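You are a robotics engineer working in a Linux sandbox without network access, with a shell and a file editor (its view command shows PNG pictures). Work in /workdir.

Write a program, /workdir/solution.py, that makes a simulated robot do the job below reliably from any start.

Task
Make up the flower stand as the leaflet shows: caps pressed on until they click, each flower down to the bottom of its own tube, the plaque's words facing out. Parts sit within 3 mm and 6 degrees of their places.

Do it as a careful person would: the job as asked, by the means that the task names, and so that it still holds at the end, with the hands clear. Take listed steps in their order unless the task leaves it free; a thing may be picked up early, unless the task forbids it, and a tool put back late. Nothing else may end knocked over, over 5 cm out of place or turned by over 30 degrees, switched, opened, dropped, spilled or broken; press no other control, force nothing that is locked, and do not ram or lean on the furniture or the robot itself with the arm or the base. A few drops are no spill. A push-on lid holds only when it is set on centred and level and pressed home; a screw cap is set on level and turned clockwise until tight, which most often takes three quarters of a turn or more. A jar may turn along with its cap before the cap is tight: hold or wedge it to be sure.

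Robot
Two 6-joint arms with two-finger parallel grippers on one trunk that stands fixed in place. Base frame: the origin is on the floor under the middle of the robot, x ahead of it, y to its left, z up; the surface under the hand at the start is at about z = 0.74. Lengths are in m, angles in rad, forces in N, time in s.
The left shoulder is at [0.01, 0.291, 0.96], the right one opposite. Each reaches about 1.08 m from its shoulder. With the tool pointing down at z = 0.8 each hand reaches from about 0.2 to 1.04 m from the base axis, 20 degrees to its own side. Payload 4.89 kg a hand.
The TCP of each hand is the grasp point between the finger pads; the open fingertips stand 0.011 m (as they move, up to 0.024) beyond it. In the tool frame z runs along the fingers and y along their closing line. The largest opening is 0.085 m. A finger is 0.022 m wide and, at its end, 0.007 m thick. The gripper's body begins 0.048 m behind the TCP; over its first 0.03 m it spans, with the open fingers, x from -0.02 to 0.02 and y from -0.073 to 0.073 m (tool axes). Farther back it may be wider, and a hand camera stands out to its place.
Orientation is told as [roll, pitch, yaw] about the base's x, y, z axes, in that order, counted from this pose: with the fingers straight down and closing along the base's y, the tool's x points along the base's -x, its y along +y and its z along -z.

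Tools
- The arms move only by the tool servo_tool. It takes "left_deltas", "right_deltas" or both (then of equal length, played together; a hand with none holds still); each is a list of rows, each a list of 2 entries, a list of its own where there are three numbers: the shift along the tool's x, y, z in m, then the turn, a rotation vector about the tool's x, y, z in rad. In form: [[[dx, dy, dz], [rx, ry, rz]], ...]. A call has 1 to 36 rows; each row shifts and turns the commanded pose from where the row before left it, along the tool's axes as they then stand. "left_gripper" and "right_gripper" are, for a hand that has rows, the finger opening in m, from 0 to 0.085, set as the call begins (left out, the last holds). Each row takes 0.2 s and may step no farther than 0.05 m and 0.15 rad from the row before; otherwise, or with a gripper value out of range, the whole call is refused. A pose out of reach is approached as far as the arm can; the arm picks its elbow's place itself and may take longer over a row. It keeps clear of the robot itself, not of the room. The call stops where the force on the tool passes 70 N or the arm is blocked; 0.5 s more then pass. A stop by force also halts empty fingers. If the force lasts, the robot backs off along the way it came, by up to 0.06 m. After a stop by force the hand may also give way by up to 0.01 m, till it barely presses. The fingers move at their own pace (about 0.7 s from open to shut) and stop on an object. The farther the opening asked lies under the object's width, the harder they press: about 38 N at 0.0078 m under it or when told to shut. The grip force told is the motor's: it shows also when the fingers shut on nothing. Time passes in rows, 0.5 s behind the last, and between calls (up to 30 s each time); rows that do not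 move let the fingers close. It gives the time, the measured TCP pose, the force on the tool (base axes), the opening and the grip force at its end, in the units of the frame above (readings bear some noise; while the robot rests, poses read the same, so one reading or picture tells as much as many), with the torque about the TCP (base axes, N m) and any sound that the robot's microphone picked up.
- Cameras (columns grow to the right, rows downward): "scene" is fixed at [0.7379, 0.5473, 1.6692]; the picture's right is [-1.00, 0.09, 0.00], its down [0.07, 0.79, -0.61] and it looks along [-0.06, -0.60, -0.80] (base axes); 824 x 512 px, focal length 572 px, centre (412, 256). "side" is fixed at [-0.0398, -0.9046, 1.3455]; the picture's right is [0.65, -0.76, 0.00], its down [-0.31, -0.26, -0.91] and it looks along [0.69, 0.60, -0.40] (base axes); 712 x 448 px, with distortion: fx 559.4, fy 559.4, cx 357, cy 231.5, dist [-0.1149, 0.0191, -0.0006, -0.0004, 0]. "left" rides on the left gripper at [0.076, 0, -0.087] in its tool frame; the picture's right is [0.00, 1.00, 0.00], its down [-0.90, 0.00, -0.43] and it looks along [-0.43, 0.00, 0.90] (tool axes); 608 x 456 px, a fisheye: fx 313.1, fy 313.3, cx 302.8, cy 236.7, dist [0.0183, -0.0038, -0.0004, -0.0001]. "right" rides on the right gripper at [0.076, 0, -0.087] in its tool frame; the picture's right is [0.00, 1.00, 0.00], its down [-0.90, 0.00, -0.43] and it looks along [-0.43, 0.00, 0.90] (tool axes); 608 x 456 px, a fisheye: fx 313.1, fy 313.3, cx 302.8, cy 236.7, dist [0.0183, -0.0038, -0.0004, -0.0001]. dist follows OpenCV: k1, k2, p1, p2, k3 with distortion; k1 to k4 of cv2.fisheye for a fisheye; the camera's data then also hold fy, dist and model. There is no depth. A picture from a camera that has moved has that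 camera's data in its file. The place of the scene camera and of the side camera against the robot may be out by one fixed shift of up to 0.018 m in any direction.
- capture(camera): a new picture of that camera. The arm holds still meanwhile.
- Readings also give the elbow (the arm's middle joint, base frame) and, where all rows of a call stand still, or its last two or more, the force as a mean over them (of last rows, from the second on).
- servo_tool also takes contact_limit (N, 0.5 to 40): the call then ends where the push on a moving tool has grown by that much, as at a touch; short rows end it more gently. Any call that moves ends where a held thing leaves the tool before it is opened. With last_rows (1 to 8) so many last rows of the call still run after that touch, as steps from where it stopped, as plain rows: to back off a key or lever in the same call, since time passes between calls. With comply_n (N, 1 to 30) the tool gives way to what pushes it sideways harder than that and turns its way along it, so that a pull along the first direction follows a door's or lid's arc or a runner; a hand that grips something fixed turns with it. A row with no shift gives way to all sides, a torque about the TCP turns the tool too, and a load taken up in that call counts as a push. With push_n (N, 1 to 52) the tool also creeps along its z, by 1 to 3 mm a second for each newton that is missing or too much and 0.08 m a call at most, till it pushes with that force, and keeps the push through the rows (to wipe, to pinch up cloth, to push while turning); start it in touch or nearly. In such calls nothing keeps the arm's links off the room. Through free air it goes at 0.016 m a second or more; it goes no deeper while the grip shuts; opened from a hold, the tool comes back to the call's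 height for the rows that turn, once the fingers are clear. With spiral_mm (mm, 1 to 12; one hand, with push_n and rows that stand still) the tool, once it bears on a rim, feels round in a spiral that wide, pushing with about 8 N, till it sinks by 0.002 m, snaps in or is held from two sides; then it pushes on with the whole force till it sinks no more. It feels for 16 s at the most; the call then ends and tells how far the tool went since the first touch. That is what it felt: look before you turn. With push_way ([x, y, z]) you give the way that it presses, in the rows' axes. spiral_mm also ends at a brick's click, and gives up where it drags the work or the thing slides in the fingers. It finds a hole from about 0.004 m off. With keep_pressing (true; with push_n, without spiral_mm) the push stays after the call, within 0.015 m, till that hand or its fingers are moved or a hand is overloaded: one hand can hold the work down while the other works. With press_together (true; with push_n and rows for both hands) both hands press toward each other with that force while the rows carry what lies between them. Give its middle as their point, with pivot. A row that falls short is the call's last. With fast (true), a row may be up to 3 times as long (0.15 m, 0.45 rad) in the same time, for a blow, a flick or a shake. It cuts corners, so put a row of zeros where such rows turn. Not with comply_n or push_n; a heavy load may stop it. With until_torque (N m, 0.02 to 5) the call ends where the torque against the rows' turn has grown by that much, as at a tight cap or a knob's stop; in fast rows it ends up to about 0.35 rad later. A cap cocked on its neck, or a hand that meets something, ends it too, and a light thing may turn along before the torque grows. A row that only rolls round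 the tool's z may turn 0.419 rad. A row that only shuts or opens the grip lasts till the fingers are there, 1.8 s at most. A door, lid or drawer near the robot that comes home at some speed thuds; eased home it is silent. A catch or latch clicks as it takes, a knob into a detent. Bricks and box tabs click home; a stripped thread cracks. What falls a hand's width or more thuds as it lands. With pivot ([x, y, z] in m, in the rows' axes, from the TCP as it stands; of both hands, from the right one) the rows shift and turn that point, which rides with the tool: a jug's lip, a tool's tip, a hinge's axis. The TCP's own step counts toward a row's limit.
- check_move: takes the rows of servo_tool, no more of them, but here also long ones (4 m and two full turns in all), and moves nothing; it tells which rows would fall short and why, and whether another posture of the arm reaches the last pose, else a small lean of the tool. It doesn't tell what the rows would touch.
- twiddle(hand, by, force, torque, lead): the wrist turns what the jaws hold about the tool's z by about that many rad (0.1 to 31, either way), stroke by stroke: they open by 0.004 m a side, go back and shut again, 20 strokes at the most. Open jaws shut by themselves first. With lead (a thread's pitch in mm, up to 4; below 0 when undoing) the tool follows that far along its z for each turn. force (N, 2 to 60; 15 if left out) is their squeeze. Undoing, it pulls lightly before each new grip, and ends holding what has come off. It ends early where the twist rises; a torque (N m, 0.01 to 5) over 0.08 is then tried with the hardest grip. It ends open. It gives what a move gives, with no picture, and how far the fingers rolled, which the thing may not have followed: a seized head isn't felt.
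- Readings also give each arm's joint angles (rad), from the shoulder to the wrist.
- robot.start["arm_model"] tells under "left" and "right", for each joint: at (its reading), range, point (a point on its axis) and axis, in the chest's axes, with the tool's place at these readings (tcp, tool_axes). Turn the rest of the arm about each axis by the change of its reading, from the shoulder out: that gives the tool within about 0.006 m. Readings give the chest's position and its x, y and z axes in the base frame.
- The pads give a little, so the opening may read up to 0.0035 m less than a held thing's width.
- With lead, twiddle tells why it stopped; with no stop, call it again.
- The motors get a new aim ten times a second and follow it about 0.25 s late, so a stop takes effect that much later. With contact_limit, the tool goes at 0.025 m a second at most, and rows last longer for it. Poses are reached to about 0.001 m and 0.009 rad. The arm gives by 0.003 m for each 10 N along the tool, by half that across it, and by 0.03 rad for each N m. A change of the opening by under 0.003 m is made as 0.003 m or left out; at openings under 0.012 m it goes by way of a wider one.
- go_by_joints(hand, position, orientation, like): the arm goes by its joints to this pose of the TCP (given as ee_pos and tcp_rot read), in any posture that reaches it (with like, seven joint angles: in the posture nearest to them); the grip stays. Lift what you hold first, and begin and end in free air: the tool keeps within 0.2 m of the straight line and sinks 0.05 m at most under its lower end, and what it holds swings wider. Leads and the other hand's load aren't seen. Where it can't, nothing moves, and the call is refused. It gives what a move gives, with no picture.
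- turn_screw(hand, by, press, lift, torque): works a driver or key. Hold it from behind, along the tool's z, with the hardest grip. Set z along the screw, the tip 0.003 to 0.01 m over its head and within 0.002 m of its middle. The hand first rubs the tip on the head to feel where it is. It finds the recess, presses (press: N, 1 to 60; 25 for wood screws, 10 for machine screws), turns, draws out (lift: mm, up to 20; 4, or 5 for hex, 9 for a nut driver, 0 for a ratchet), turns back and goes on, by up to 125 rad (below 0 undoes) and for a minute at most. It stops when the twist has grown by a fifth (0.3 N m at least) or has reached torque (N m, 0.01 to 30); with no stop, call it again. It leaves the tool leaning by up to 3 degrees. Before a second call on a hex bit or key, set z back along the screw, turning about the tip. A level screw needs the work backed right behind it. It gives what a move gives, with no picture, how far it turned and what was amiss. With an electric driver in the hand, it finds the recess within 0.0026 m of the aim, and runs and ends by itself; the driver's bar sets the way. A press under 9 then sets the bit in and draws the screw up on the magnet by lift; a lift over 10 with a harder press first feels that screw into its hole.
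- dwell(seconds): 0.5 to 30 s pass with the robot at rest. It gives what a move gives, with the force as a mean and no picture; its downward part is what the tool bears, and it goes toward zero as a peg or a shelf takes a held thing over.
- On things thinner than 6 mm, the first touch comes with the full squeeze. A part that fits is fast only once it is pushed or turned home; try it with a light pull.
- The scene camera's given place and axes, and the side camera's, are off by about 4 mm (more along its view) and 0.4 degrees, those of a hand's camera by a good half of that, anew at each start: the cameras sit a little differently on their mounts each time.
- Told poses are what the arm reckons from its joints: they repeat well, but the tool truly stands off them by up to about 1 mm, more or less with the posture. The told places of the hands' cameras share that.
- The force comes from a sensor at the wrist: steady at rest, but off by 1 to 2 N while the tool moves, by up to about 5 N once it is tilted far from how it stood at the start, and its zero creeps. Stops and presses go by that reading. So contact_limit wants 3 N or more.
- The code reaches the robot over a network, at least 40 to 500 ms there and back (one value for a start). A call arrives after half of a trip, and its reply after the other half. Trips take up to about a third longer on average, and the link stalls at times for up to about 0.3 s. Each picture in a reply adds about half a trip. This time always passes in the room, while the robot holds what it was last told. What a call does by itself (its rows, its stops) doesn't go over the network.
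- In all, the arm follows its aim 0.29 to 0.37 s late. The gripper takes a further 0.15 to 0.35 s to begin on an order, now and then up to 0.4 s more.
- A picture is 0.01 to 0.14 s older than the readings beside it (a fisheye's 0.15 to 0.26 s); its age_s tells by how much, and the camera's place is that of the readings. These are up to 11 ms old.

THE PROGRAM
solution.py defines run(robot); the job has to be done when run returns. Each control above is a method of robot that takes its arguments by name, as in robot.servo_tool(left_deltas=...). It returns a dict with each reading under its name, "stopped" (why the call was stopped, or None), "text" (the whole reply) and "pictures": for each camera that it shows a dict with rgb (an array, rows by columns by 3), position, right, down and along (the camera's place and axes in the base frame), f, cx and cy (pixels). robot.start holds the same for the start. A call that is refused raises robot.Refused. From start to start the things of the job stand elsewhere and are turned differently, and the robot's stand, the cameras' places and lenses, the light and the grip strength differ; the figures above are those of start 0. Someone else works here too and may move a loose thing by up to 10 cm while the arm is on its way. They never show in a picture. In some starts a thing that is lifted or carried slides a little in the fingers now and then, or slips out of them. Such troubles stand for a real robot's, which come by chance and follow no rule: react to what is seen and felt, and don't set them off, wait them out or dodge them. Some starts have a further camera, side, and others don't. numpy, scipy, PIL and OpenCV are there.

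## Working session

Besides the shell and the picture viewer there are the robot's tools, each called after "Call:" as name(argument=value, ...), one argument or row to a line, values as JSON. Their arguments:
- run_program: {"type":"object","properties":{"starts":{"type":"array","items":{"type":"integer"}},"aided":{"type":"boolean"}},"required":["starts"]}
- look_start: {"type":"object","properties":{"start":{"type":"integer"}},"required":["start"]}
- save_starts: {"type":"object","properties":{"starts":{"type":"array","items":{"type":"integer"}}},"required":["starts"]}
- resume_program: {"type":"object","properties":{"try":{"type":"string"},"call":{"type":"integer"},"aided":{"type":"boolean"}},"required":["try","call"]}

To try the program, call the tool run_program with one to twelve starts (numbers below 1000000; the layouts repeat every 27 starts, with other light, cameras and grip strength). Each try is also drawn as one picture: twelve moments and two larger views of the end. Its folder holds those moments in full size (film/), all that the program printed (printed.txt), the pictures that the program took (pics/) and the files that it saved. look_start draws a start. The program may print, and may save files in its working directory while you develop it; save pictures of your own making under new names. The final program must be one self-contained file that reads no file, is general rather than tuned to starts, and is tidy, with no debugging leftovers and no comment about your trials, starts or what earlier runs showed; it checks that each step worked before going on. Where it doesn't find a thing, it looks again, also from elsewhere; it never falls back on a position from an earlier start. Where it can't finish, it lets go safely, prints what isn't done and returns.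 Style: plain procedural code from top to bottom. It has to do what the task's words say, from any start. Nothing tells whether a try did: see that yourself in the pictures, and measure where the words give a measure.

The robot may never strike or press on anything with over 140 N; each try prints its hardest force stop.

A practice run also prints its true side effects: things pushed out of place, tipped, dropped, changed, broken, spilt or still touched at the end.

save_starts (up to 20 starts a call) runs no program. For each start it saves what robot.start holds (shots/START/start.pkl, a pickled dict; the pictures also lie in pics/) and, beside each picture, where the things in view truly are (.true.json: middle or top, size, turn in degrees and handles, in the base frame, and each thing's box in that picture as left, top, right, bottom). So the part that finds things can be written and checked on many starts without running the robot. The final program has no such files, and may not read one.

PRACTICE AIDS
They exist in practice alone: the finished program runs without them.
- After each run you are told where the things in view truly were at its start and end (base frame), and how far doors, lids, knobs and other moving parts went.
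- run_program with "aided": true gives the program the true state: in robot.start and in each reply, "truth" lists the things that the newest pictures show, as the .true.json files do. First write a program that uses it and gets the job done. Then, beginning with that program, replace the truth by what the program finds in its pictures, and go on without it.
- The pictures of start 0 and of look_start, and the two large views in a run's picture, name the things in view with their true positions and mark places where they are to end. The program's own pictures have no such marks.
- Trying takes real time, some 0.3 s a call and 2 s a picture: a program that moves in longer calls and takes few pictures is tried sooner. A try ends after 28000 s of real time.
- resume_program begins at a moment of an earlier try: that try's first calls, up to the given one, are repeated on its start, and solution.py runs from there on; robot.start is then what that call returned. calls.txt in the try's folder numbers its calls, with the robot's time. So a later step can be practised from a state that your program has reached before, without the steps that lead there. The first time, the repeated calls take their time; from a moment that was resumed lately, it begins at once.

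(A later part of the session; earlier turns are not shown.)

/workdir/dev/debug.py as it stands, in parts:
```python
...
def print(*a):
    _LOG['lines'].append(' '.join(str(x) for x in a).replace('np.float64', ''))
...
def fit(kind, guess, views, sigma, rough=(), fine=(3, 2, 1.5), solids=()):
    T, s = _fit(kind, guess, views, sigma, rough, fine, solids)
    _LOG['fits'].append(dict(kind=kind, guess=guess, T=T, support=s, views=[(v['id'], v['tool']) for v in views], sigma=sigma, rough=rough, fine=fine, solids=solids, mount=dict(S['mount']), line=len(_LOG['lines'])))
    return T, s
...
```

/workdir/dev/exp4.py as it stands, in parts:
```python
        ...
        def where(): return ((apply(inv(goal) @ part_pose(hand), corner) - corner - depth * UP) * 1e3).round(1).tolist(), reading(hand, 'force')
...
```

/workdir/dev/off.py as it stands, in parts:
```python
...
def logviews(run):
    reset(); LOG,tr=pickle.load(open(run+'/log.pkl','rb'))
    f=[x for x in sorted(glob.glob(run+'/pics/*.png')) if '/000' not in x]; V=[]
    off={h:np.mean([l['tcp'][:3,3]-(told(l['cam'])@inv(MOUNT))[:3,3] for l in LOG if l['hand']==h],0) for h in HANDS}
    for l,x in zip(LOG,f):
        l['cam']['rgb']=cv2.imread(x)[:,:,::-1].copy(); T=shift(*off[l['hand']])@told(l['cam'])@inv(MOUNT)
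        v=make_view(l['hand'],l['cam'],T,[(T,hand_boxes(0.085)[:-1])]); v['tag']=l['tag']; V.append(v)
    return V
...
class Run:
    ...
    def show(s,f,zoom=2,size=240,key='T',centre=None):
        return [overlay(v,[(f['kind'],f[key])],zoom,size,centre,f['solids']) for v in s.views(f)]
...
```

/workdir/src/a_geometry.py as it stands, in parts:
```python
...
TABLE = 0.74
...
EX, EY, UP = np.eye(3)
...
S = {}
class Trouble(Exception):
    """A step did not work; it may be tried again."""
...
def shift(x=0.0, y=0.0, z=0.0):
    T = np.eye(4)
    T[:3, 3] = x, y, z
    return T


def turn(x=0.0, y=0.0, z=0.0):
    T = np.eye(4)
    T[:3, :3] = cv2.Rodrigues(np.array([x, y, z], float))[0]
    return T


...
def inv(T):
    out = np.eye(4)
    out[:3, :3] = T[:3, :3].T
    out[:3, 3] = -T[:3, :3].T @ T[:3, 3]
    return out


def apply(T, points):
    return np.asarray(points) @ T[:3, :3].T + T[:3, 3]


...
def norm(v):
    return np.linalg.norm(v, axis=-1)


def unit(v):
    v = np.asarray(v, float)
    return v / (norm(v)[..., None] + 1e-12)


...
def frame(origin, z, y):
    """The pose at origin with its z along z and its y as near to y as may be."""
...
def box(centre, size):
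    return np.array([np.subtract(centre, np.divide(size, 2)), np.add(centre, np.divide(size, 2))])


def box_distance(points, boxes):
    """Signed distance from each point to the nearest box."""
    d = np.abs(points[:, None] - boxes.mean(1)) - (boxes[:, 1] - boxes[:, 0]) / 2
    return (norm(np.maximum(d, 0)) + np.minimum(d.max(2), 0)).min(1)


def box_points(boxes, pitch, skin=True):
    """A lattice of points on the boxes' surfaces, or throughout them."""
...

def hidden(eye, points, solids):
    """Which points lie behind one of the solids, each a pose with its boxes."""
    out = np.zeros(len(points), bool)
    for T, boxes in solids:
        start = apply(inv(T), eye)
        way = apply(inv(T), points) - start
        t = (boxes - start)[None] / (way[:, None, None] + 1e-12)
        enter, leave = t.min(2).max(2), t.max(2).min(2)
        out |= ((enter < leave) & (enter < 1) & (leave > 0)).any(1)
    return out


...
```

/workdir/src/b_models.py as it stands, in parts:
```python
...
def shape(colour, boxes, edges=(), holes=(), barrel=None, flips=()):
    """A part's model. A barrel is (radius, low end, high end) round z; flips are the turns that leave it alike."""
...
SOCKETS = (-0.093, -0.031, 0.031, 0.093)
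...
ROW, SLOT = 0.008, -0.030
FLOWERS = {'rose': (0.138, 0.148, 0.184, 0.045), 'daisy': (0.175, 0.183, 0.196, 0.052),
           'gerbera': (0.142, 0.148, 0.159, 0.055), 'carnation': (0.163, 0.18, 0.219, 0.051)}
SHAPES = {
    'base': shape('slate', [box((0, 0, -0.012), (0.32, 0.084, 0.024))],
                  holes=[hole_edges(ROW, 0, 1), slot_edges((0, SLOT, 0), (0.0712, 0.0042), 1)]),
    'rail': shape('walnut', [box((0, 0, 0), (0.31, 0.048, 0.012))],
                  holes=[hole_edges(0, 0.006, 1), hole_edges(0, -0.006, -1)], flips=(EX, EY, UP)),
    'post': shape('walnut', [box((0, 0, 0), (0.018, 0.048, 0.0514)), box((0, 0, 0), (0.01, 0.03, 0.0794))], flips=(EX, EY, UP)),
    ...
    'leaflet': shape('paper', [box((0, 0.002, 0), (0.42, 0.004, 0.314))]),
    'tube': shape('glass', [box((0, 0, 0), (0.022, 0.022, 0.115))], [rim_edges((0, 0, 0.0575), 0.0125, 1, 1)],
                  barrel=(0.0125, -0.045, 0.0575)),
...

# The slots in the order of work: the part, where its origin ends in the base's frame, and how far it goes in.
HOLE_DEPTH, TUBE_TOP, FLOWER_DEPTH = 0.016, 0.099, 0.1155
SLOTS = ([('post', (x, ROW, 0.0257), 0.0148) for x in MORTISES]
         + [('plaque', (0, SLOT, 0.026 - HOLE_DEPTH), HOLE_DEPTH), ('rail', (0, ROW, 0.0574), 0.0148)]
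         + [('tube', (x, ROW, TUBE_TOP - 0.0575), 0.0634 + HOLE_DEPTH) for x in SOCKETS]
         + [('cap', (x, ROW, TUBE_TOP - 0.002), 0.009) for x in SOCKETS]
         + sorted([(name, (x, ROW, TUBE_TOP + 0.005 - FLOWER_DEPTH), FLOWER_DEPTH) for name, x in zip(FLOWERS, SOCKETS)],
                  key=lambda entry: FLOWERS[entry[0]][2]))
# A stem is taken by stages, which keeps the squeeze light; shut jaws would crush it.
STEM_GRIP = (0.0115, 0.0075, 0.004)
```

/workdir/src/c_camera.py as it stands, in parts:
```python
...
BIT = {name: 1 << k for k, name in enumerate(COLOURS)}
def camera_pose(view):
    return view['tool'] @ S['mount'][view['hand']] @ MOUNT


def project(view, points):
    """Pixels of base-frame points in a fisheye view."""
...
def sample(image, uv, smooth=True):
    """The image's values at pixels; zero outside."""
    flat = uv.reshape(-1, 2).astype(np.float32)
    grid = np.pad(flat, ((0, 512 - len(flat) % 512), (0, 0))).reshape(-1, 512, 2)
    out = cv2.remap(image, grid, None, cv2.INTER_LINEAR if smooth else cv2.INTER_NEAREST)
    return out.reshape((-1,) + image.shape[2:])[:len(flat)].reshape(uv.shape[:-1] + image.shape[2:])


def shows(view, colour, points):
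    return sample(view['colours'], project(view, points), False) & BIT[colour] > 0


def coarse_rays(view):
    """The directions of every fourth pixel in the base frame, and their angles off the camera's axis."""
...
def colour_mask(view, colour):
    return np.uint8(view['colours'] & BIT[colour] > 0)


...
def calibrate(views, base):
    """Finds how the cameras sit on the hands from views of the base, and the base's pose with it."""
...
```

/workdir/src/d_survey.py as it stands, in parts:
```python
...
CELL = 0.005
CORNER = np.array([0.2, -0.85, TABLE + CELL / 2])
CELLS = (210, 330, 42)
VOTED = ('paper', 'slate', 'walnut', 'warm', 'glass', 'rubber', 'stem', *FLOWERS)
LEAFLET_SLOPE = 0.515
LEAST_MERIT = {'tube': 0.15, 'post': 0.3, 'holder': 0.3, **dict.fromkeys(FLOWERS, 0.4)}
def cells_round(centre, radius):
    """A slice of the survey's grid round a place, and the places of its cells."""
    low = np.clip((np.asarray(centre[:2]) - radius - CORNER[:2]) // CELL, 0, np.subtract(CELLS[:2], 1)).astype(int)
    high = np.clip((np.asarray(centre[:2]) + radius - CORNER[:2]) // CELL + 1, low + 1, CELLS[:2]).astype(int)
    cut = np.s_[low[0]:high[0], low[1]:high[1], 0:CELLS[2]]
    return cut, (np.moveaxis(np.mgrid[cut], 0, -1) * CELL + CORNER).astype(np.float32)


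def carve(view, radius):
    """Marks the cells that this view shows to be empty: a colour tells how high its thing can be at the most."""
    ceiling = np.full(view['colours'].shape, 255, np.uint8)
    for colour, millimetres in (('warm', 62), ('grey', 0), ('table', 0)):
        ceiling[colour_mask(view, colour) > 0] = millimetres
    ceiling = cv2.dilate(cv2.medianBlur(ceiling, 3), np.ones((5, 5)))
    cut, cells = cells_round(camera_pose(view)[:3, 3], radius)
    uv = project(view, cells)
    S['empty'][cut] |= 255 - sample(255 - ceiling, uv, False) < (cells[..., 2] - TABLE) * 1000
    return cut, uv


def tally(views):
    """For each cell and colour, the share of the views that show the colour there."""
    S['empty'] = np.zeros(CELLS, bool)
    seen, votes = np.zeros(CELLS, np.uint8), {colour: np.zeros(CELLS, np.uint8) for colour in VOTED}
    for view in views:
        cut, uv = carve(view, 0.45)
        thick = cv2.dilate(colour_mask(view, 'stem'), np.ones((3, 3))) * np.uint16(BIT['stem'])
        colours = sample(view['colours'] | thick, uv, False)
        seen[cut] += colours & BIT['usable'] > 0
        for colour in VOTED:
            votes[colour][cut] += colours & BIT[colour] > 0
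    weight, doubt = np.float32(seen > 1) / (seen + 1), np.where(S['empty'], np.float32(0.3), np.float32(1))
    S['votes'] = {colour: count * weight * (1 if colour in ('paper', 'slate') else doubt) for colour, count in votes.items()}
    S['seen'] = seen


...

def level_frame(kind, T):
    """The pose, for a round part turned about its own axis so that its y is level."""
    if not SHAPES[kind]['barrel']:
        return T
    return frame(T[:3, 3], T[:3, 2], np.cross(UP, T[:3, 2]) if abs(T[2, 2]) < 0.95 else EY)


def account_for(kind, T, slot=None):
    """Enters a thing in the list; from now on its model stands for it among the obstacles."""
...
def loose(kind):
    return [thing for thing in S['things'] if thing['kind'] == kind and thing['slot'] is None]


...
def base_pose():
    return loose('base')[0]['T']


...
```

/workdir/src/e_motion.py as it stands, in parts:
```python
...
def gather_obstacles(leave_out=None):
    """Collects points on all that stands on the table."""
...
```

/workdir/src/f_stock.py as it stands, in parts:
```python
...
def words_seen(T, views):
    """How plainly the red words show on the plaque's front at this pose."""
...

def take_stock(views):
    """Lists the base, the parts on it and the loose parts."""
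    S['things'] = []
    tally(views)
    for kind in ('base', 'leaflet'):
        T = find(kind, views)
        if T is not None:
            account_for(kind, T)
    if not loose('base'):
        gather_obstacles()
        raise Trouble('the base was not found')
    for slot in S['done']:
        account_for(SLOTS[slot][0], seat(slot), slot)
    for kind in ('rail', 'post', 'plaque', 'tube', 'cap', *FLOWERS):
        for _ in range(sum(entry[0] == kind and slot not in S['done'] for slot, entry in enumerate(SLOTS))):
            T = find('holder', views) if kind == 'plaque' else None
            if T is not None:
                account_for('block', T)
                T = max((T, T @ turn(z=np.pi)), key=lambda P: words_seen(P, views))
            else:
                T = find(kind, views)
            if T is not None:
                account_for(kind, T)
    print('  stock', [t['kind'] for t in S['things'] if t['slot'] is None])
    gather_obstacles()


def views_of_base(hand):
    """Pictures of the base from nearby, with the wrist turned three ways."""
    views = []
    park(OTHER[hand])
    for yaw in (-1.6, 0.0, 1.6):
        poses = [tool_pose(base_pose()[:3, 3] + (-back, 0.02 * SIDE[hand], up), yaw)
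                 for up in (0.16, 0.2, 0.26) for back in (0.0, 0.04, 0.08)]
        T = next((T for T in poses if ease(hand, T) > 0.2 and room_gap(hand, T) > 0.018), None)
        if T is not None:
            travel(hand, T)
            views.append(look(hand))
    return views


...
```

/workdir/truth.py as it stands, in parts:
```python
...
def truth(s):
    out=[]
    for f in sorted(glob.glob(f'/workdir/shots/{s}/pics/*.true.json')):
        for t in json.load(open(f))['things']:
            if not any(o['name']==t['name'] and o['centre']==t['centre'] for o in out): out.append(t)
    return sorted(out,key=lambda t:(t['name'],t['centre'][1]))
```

View /workdir/pics/a.png

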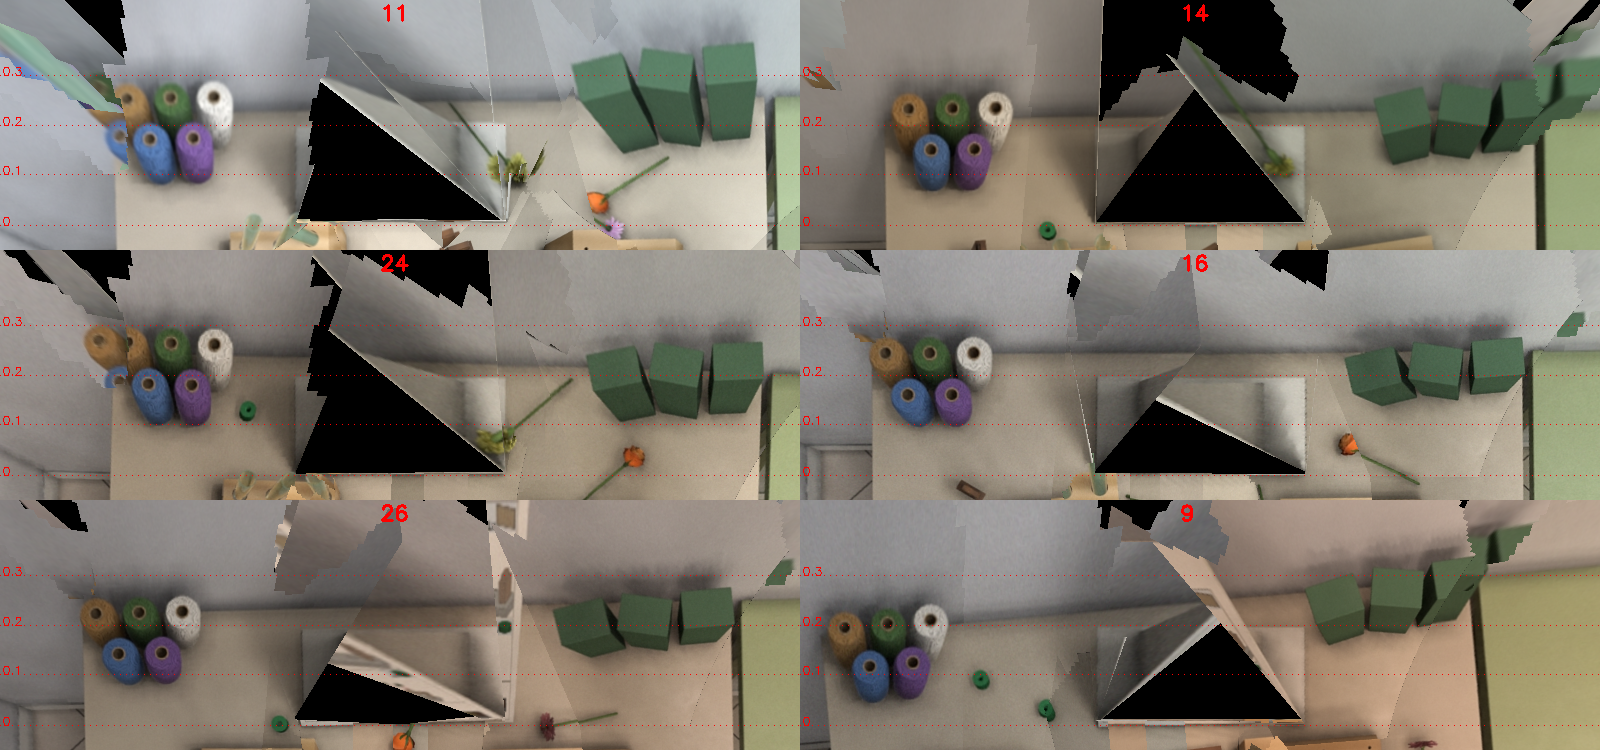

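```bash
cd /workdir
python - <<'EOF'
import re
def sub(path, old, new):
    s=open(path).read(); assert s.count(old)==1,(path,old[:40],s.count(old)); open(path,'w').write(s.replace(old,new))
sub('src/a_geometry.py','''def hidden(eye, points, solids):
    """Which points lie behind one of the solids, each a pose with its boxes."""
    out = np.zeros(len(points), bool)
    for T, boxes in solids:
        start = apply(inv(T), eye)
        way = apply(inv(T), points) - start
        t = (boxes - start)[None] / (way[:, None, None] + 1e-12)
        enter, leave = t.min(2).max(2), t.max(2).min(2)
        out |= ((enter < leave) & (enter < 1) & (leave > 0)).any(1)
    return out
''','''def first_hit(eye, points, solids):
    """At what share of the way from the eye to each point the first solid is met. A solid is a pose with its boxes."""
    out = np.ones(len(points))
    for T, boxes in solids:
        start = apply(inv(T), eye)
        way = apply(inv(T), points) - start
        t = (boxes - start)[None] / (way[:, None, None] + 1e-12)
        enter, leave = t.min(2).max(2), t.max(2).min(2)
        out = np.minimum(out, np.where((enter < leave) & (leave > 0), enter, 1).min(1))
    return out


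def hidden(eye, points, solids):
    return first_hit(eye, points, solids) < 1
''')
sub('src/b_models.py','''    'tube': shape(''','''    'backdrop': shape('paper', [box((0, 0.15, 0.08), (0.254, 0.08, 0.16)), box((0, 0.238, 0.25), (1.7, 0.001, 0.5))]),
    'tube': shape(''')
sub('src/b_models.py','''STEM_GRIP = (0.0115, 0.0075, 0.004)''','''STEM_GRIP = (0.012, 0.008, 0.0047)''')
EOF
cat > /tmp/new_survey.py <<'EOF'
def tally(views):
    """For each cell and colour, the share of the views that show the colour there. Listed things hide what is behind them."""
    S['empty'] = np.zeros(CELLS, bool)
    seen, votes = np.zeros(CELLS, np.uint8), {colour: np.zeros(CELLS, np.uint8) for colour in VOTED}
    for view in views:
        cut, cells, uv = carve(view, 0.45)
        eye, rays = camera_pose(view)[:3, 3], coarse_rays(view)[0]
        depth = first_hit(eye, eye + rays.reshape(-1, 3), solids_of(S['things'])).reshape(rays.shape[:2]).astype(np.float32)
        thick = cv2.dilate(colour_mask(view, 'stem'), np.ones((3, 3))) * np.uint16(BIT['stem'])
        colours = sample(view['colours'] | thick, uv, False)
        colours *= norm(cells - eye.astype(np.float32)) < sample(depth, (uv - 1.5) / 4, False) + 0.005
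        seen[cut] += colours & BIT['usable'] > 0
        for colour in VOTED:
            votes[colour][cut] += colours & BIT[colour] > 0
    weight, doubt = np.float32(seen > 1) / (seen + 1), np.where(S['empty'], np.float32(0.3), np.float32(1))
    S['votes'] = {colour: count * weight * (1 if colour in ('paper', 'slate', 'stem') else doubt) for colour, count in votes.items()}
    S['seen'] = seen


def votes_at(colour, points):
    return ndimage.map_coordinates(S['votes'][colour], np.moveaxis((points - CORNER) / CELL, -1, 0), order=1, mode='nearest')


def forget(kind, T, margin=0.006):
    """Takes a part that is accounted for out of the votes."""
    cut, cells = cells_round(T[:3, 3], 0.26)
    votes = S['votes'][SHAPES[kind]['colour']][cut]
    live = votes > 0
    votes[live] *= box_distance(apply(inv(T), cells[live]), SHAPES[kind]['boxes']) > margin


def pattern(kind):
    """Points of a part where its colour is to be, and where not, with their weights. The first of them mark its bulk."""
    model, dice = SHAPES[kind], np.random.default_rng(0)
    boxes, colour = model['boxes'], model['colour']
    low, high = boxes[:, 0].min(0), boxes[:, 1].max(0)
    if kind in FLOWERS:
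        stem = np.linspace(0.004, boxes[1, 1, 2], 30)[:, None] * UP
        aside = stem + 0.014 * np.tile([EX, EY, -EX, -EY, unit(EX + EY)], (6, 1))
        bloom = boxes[2].mean(0) + dice.uniform(-0.3, 0.3, (20, 3)) * (boxes[2, 1] - boxes[2, 0])
        return [(kind, bloom, 1.0), ('stem', stem, 1.0), ('stem', aside, -1.0)]
    if kind == 'leaflet':
        (rest, height), = resting_poses(kind)
        foot = dice.uniform((-0.24, -0.1, CELL / 2), (0.24, 0.02, CELL / 2), (400, 3))
        covered = (np.abs(foot[:, 0]) < 0.21) & (foot[:, 1] > -0.07)
        foot = apply(inv(shift(z=height) @ rest), foot)
        return [(colour, foot[covered], 1.0), (colour, foot[~covered], -1.0)]
    inside = dice.permutation(box_points(boxes, 0.004 if norm(high - low) < 0.2 else 0.008, False))[:90]
    around = dice.uniform(low - 0.014, high + 0.014, (3000, 3))
    return [(colour, inside, 1.0), (colour, around[box_distance(around, boxes) > 0.006][:150], -0.8)]


def resting_poses(kind):
    """The ways in which a part may rest: each a turn, and the heights of its origin over the table."""
    side, edge, level = turn(y=np.pi / 2), turn(x=np.pi / 2), np.eye(4)
    ways = {'base': [(level, 0.024)], 'holder': [(level, 0.032)], 'leaflet': [(turn(x=-LEAFLET_SLOPE), 0.139)],
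            'rail': [(level, 0.006), (edge, 0.024)], 'post': [(level, 0.0405), (side, 0.009), (edge, 0.024)],
            'plaque': [(edge, 0.0015)], 'tube': [(level, 0.0655), (side, 0.0125)], 'cap': [(level, 0.007), (side, 0.0155)]}
    return ways.get(kind, [])


def search(kind, rest, height, dice):
    """The pose at which the votes fit a part best, and how well: near one way of resting, or with none anywhere."""
    terms, askew = pattern(kind), rest is None
    votes, pivot = S['votes'][terms[0][0]], terms[0][1].mean(0)
    if not askew:
        level = int(np.clip((height + rest[2, :3] @ pivot) / CELL, 0, 12))
        votes = votes[:, :, level:level + 1]
    votes = ndimage.uniform_filter(votes, 3) if askew else votes
    cells = np.argwhere(votes > max(0.15, (0.7 if askew else 0.4) * votes.max()))
    if not len(cells):
        return 0.0, None
    count = 20000 if askew else 3000
    spots = cells[dice.integers(len(cells), size=count)] * CELL + CORNER
    if askew:
        turns = Rotation.from_quat(dice.normal(size=(count, 4))).as_matrix()
    else:
        turns = Rotation.from_euler('z', dice.uniform(0, 6.3, count)).as_matrix() @ rest[:3, :3]
        spots[:, 2] = TABLE + height + rest[2, :3] @ pivot
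    size = np.ptp(SHAPES[kind]['skin'], axis=0).max()
    for spread in np.geomspace(0.012, 0.0015, 12):
        score = sum(weight * votes_at(colour, np.einsum('nij,kj->nki', turns, points - pivot) + spots[:, None]).mean(1)
                    for colour, points, weight in terms)
        order = np.argsort(-score)[:30]
        best = score[order[0]], frame(spots[order[0]], turns[order[0], :, 2], turns[order[0], :, 1]) @ shift(*-pivot)
        order = np.tile(order, 20)
        noise = dice.normal(0, spread, (len(order), 6)) * [1, 1, askew, askew / size, askew / size, 1.5 / size]
        noise[:30] = 0
        spots, turns = spots[order] + noise[:, :3], Rotation.from_rotvec(noise[:, 3:]).as_matrix() @ turns[order]
    return best


def nearest_views(views, place, count=5):
    """The nearest of the views that show a place."""
    screens = solids_of(loose('leaflet'))
    views = [view for view in views if shows(view, 'usable', place) and not hidden(camera_pose(view)[:3, 3], place[None], screens)]
    return sorted(views, key=lambda view: norm(camera_pose(view)[:3, 3] - place))[:count]


def freedom(kind, distance, turning):
    """How far a fit may move a part. Heavy things stay level, and a round part is not turned about its own axis."""
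    if kind in ('base', 'holder'):
        return [distance, distance, 0.0003, 0.0005, 0.0005, turning]
    return [distance] * 3 + [turning, turning, 1e-6 if SHAPES[kind]['barrel'] else turning]


def hole_brightness(base, views):
    """How bright the pictures are where a base at this pose would have its holes."""
    points = apply(base, [(x + dx, ROW + dy, 0) for x in SOCKETS for dx in (-0.004, 0.004) for dy in (0.004, 0.008)])
    return np.mean([sample(view['light'], project(view, points)).mean() for view in views])


def solids_of(things):
    return [(thing['T'], SHAPES[thing['kind']]['boxes']) for thing in things if thing['kind'] not in ('tube', 'backdrop')]


def find(kind, views):
    """The likeliest pose of a part that is not yet accounted for, or None."""
    dice, best = np.random.default_rng(0), (LEAST_MERIT.get(kind, 0.2), None)
    anywhere = [] if kind in ('base', 'holder', 'leaflet') else [(None, None)] * 2
    for rest, height in resting_poses(kind) + anywhere:
        if rest is None and best[0] > 2 * LEAST_MERIT.get(kind, 0.2):
            break
        score, T = search(kind, rest, height, dice)
        near = nearest_views(views, apply(T, SHAPES[kind]['boxes'][0].mean(0))) if score > 0.08 else []
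        if near:
            if kind == 'base':
                T = min((T, T @ turn(z=np.pi)), key=lambda B: hole_brightness(B, near))
            T, support = fit(kind, T, near, freedom(kind, 0.005, 0.1), (10, 6, 4), (2, 1.5), solids_of(S['things']))
            merit = score * support * (0.85 if rest is None else 1)
            S.setdefault('dbg', []).append((kind, rest is None, round(float(score), 2), round(support, 2), T))
            best = max(best, (merit, T), key=lambda item: item[0])
    return best[1]


EOF
python - <<'EOF'
s=open('/workdir/src/d_survey.py').read()
a=s.index('def tally('); b=s.index('def level_frame(')
s=s[:a]+open('/tmp/new_survey.py').read()+s[b:]
s=s.replace("    return cut, uv\n","    return cut, cells, uv\n")
open('/workdir/src/d_survey.py','w').write(s)
EOF
cat > /tmp/new_stock.py <<'EOF'
def list_fixtures(views):
    """Lists the leaflet with what is behind it, the base, and the parts that are fitted to the base."""
    known = [thing for thing in S['things'] if thing['kind'] in ('base', 'leaflet') or thing['slot'] is not None]
    S['things'] = [thing for thing in known if thing['kind'] == 'leaflet']
    tally(views)
    leaflet = S['things'].pop()['T'] if S['things'] else find('leaflet', views)
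    if leaflet is not None:
        account_for('leaflet', leaflet)
        account_for('backdrop', frame(apply(leaflet, (0, 0, -0.157)), UP, EX))
    old = next((thing['T'] for thing in known if thing['kind'] == 'base'), None)
    base, support = old, 0.0
    if old is not None:
        base, support = fit('base', old, nearest_views(views, old[:3, 3], 6), freedom('base', 0.003, 0.02), (), (6, 3, 2),
                            solids_of([thing for thing in known if thing['slot'] is not None]))
    if support < 0.55:
        base = find('base', views)
    if base is None:
        S['things'] = known
        gather_obstacles()
        raise Trouble('the base was not found')
    account_for('base', base)
    for thing in known:
        if thing['slot'] is not None:
            account_for(thing['kind'], base @ inv(old) @ thing['T'], thing['slot'])


def missing(kind):
    """How many parts of a kind are not on the list."""
    return sum(entry[0] == kind for entry in SLOTS) - sum(thing['kind'] == kind for thing in S['things'])


def take_stock(views):
    """Lists all that the views show."""
    list_fixtures(views)
    for kind in PARTS:
        for _ in range(missing(kind)):
            T = find('holder', views) if kind == 'plaque' else None
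            if T is not None:
                account_for('block', T)
            else:
                T = find(kind, views)
            if T is None:
                break
            account_for(kind, facing_front(T, views) if kind == 'plaque' else T)
    print('  missing', [kind for kind in PARTS if missing(kind)])
    gather_obstacles()


EOF
python - <<'EOF'
s=open('/workdir/src/f_stock.py').read()
a=s.index('def take_stock('); b=s.index('def views_of_base(')
s=s[:a]+'''def facing_front(T, views):
    """The plaque's pose, turned so that its front is the face with the words."""
    return max((T, T @ turn(z=np.pi)), key=lambda P: words_seen(P, views))


'''+open('/tmp/new_stock.py').read()+s[b:]
open('/workdir/src/f_stock.py','w').write(s)
s=open('/workdir/src/b_models.py').read()
s=s.replace("# The slots in the order","PARTS = ('rail', 'post', 'plaque', 'tube', 'cap', *FLOWERS)\n\n# The slots in the order")
open('/workdir/src/b_models.py','w').write(s)
EOF
cat > dev/t_stock.py <<'EOF'
exec(open('/workdir/dev/off.py').read())
NAME={'rail':'rail','post':'post','plaque':'plaque','tube':'tube','cap':'cap'}
def compare(s):
    out=[]
    for t in truth(s):
        k=t['name'].split()[-1]
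        c=[apply(x['T'],(0,0,FLOWERS[k][2]/2 if k in FLOWERS else -.012 if k=='base' else 0)) for x in S['things'] if x['kind']==k]
        e=min([norm(p-t['centre']) for p in c],default=9)*1000
        if e>4.5: out.append('%s %.0f'%(k,e))
    return out
if __name__=='__main__':
  for run in sys.argv[1:]:
    s=int(run.split('start')[1])%27; V=logviews('runs/'+run); S.update(things=[],done=[]); t=time.time()
    take_stock(V); calibrate(V,base_pose()); S['dbg']=[]; t=time.time(); take_stock(V)
    print(run,compare(s),'%.0fs'%(time.time()-t),' '.join('%s%s:%.2f*%.2f'%(k[:4],'~'*a,sc,su) for k,a,sc,su,T in S['dbg'] if a))
EOF
(python dev/t_stock.py 010_start17 007_start11 010_start14 010_start24 007_start0 010_start5 | grep -v missing > /tmp/o1 &  python dev/t_stock.py 010_start26 010_start25 010_start20 010_start9 010_start16 010_start27 | grep -v missing >/tmp/o2; wait); cat /tmp/o1 /tmp/o2
```

```text
010_start17 ['gerbera 11'] 21s post~:0.70*0.86 post~:0.70*0.87 tube~:0.48*0.68 tube~:0.50*0.66 tube~:0.46*0.33 tube~:0.44*0.43 tube~:0.45*0.39 tube~:0.46*0.40 rose~:1.43*0.93 dais~:1.31*0.94 gerb~:0.92*0.89 gerb~:0.91*0.89 carn~:1.42*0.98
007_start11 ['carnation 9000', 'daisy 9000', 'tube 61', 'tube 121'] 20s tube~:0.47*0.38 tube~:0.48*0.57 tube~:0.47*0.36 tube~:0.43*0.07 tube~:0.44*0.02 tube~:0.46*0.24 tube~:0.50*0.02 tube~:0.47*0.37 rose~:1.34*0.95 dais~:0.42*0.20 dais~:0.41*0.35 gerb~:1.36*0.98 carn~:0.62*0.23 carn~:0.64*0.13
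010_start26 [] 21s tube~:0.47*0.20 tube~:0.49*0.42 tube~:0.49*0.37 tube~:0.54*0.45 tube~:0.49*0.42 tube~:0.47*0.15 tube~:0.49*0.43 tube~:0.52*0.42 rose~:1.63*0.93 dais~:1.38*0.95 gerb~:1.41*0.98 carn~:1.41*0.95
010_start25 [] 18s post~:0.70*0.84 post~:0.70*0.82 tube~:0.54*0.55 tube~:0.55*0.34 tube~:0.56*0.40 tube~:0.56*0.40 tube~:0.55*0.42 tube~:0.56*0.39 rose~:1.13*0.75 rose~:1.13*0.79 dais~:1.41*0.98 gerb~:1.46*0.92 carn~:1.44*0.87
010_start20 [] 18s post~:0.73*0.83 post~:0.73*0.83 tube~:0.50*0.55 tube~:0.52*0.38 tube~:0.55*0.37 tube~:0.48*0.41 tube~:0.51*0.37 tube~:0.48*0.46 rose~:1.56*0.96 dais~:1.41*0.98 gerb~:1.37*0.93 carn~:1.50*0.87Traceback (most recent call last):
  File "/workdir/dev/t_stock.py", line 14, in <module>
    take_stock(V); calibrate(V,base_pose()); S['dbg']=[]; t=time.time(); take_stock(V)
    ~~~~~~~~~~^^^
  File "/workdir/src/f_stock.py", line 70, in take_stock
    list_fixtures(views)
    ~~~~~~~~~~~~~^^^^^^^
  File "/workdir/src/f_stock.py", line 56, in list_fixtures
    raise Trouble('the base was not found')
Trouble: the base was not found
Traceback (most recent call last):
  File "/workdir/dev/t_stock.py", line 14, in <module>
    take_stock(V); calibrate(V,base_pose()); S['dbg']=[]; t=time.time(); take_stock(V)
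    ~~~~~~~~~~^^^
  File "/workdir/src/f_stock.py", line 70, in take_stock
    list_fixtures(views)
    ~~~~~~~~~~~~~^^^^^^^
  File "/workdir/src/f_stock.py", line 56, in list_fixtures
    raise Trouble('the base was not found')
Trouble: the base was not found
```

```bash
cd /workdir && ls src dev && wc -l src/*.py && cat dev/build.sh
```

```text
dev:
base.py
build.sh
cal1.py
cam.py
col1.py
col2.py
col3.py
collect.py
debug.py
exp1.py
exp2.py
exp3.py
exp4.py
exp5.py
exp6.py
exp7.py
exp8.py
fit.py
helpers.py
kin.py
m1.py
mont.py
off.py
t1.py
t2.py
t3.py
t4.py
t_stock.py

src:
a_geometry.py
b_models.py
c_camera.py
d_survey.py
e_motion.py
f_stock.py
g_plan.py
h_handle.py
  195 src/a_geometry.py
   95 src/b_models.py
  216 src/c_camera.py
  203 src/d_survey.py
  278 src/e_motion.py
  133 src/f_stock.py
  154 src/g_plan.py
  391 src/h_handle.py
 1665 total
# sh dev/build.sh [final | RUN CALL]
cd /workdir; cat src/*.py > solution.py
[ "$1" = final ] || cat dev/debug.py >> solution.py
[ -n "$2" ] && echo "_RESUME = ('$1', $2)" >> solution.py
python -m pyflakes solution.py 2>/dev/null; python -c "import solution" ; rm -rf __pycache__
```

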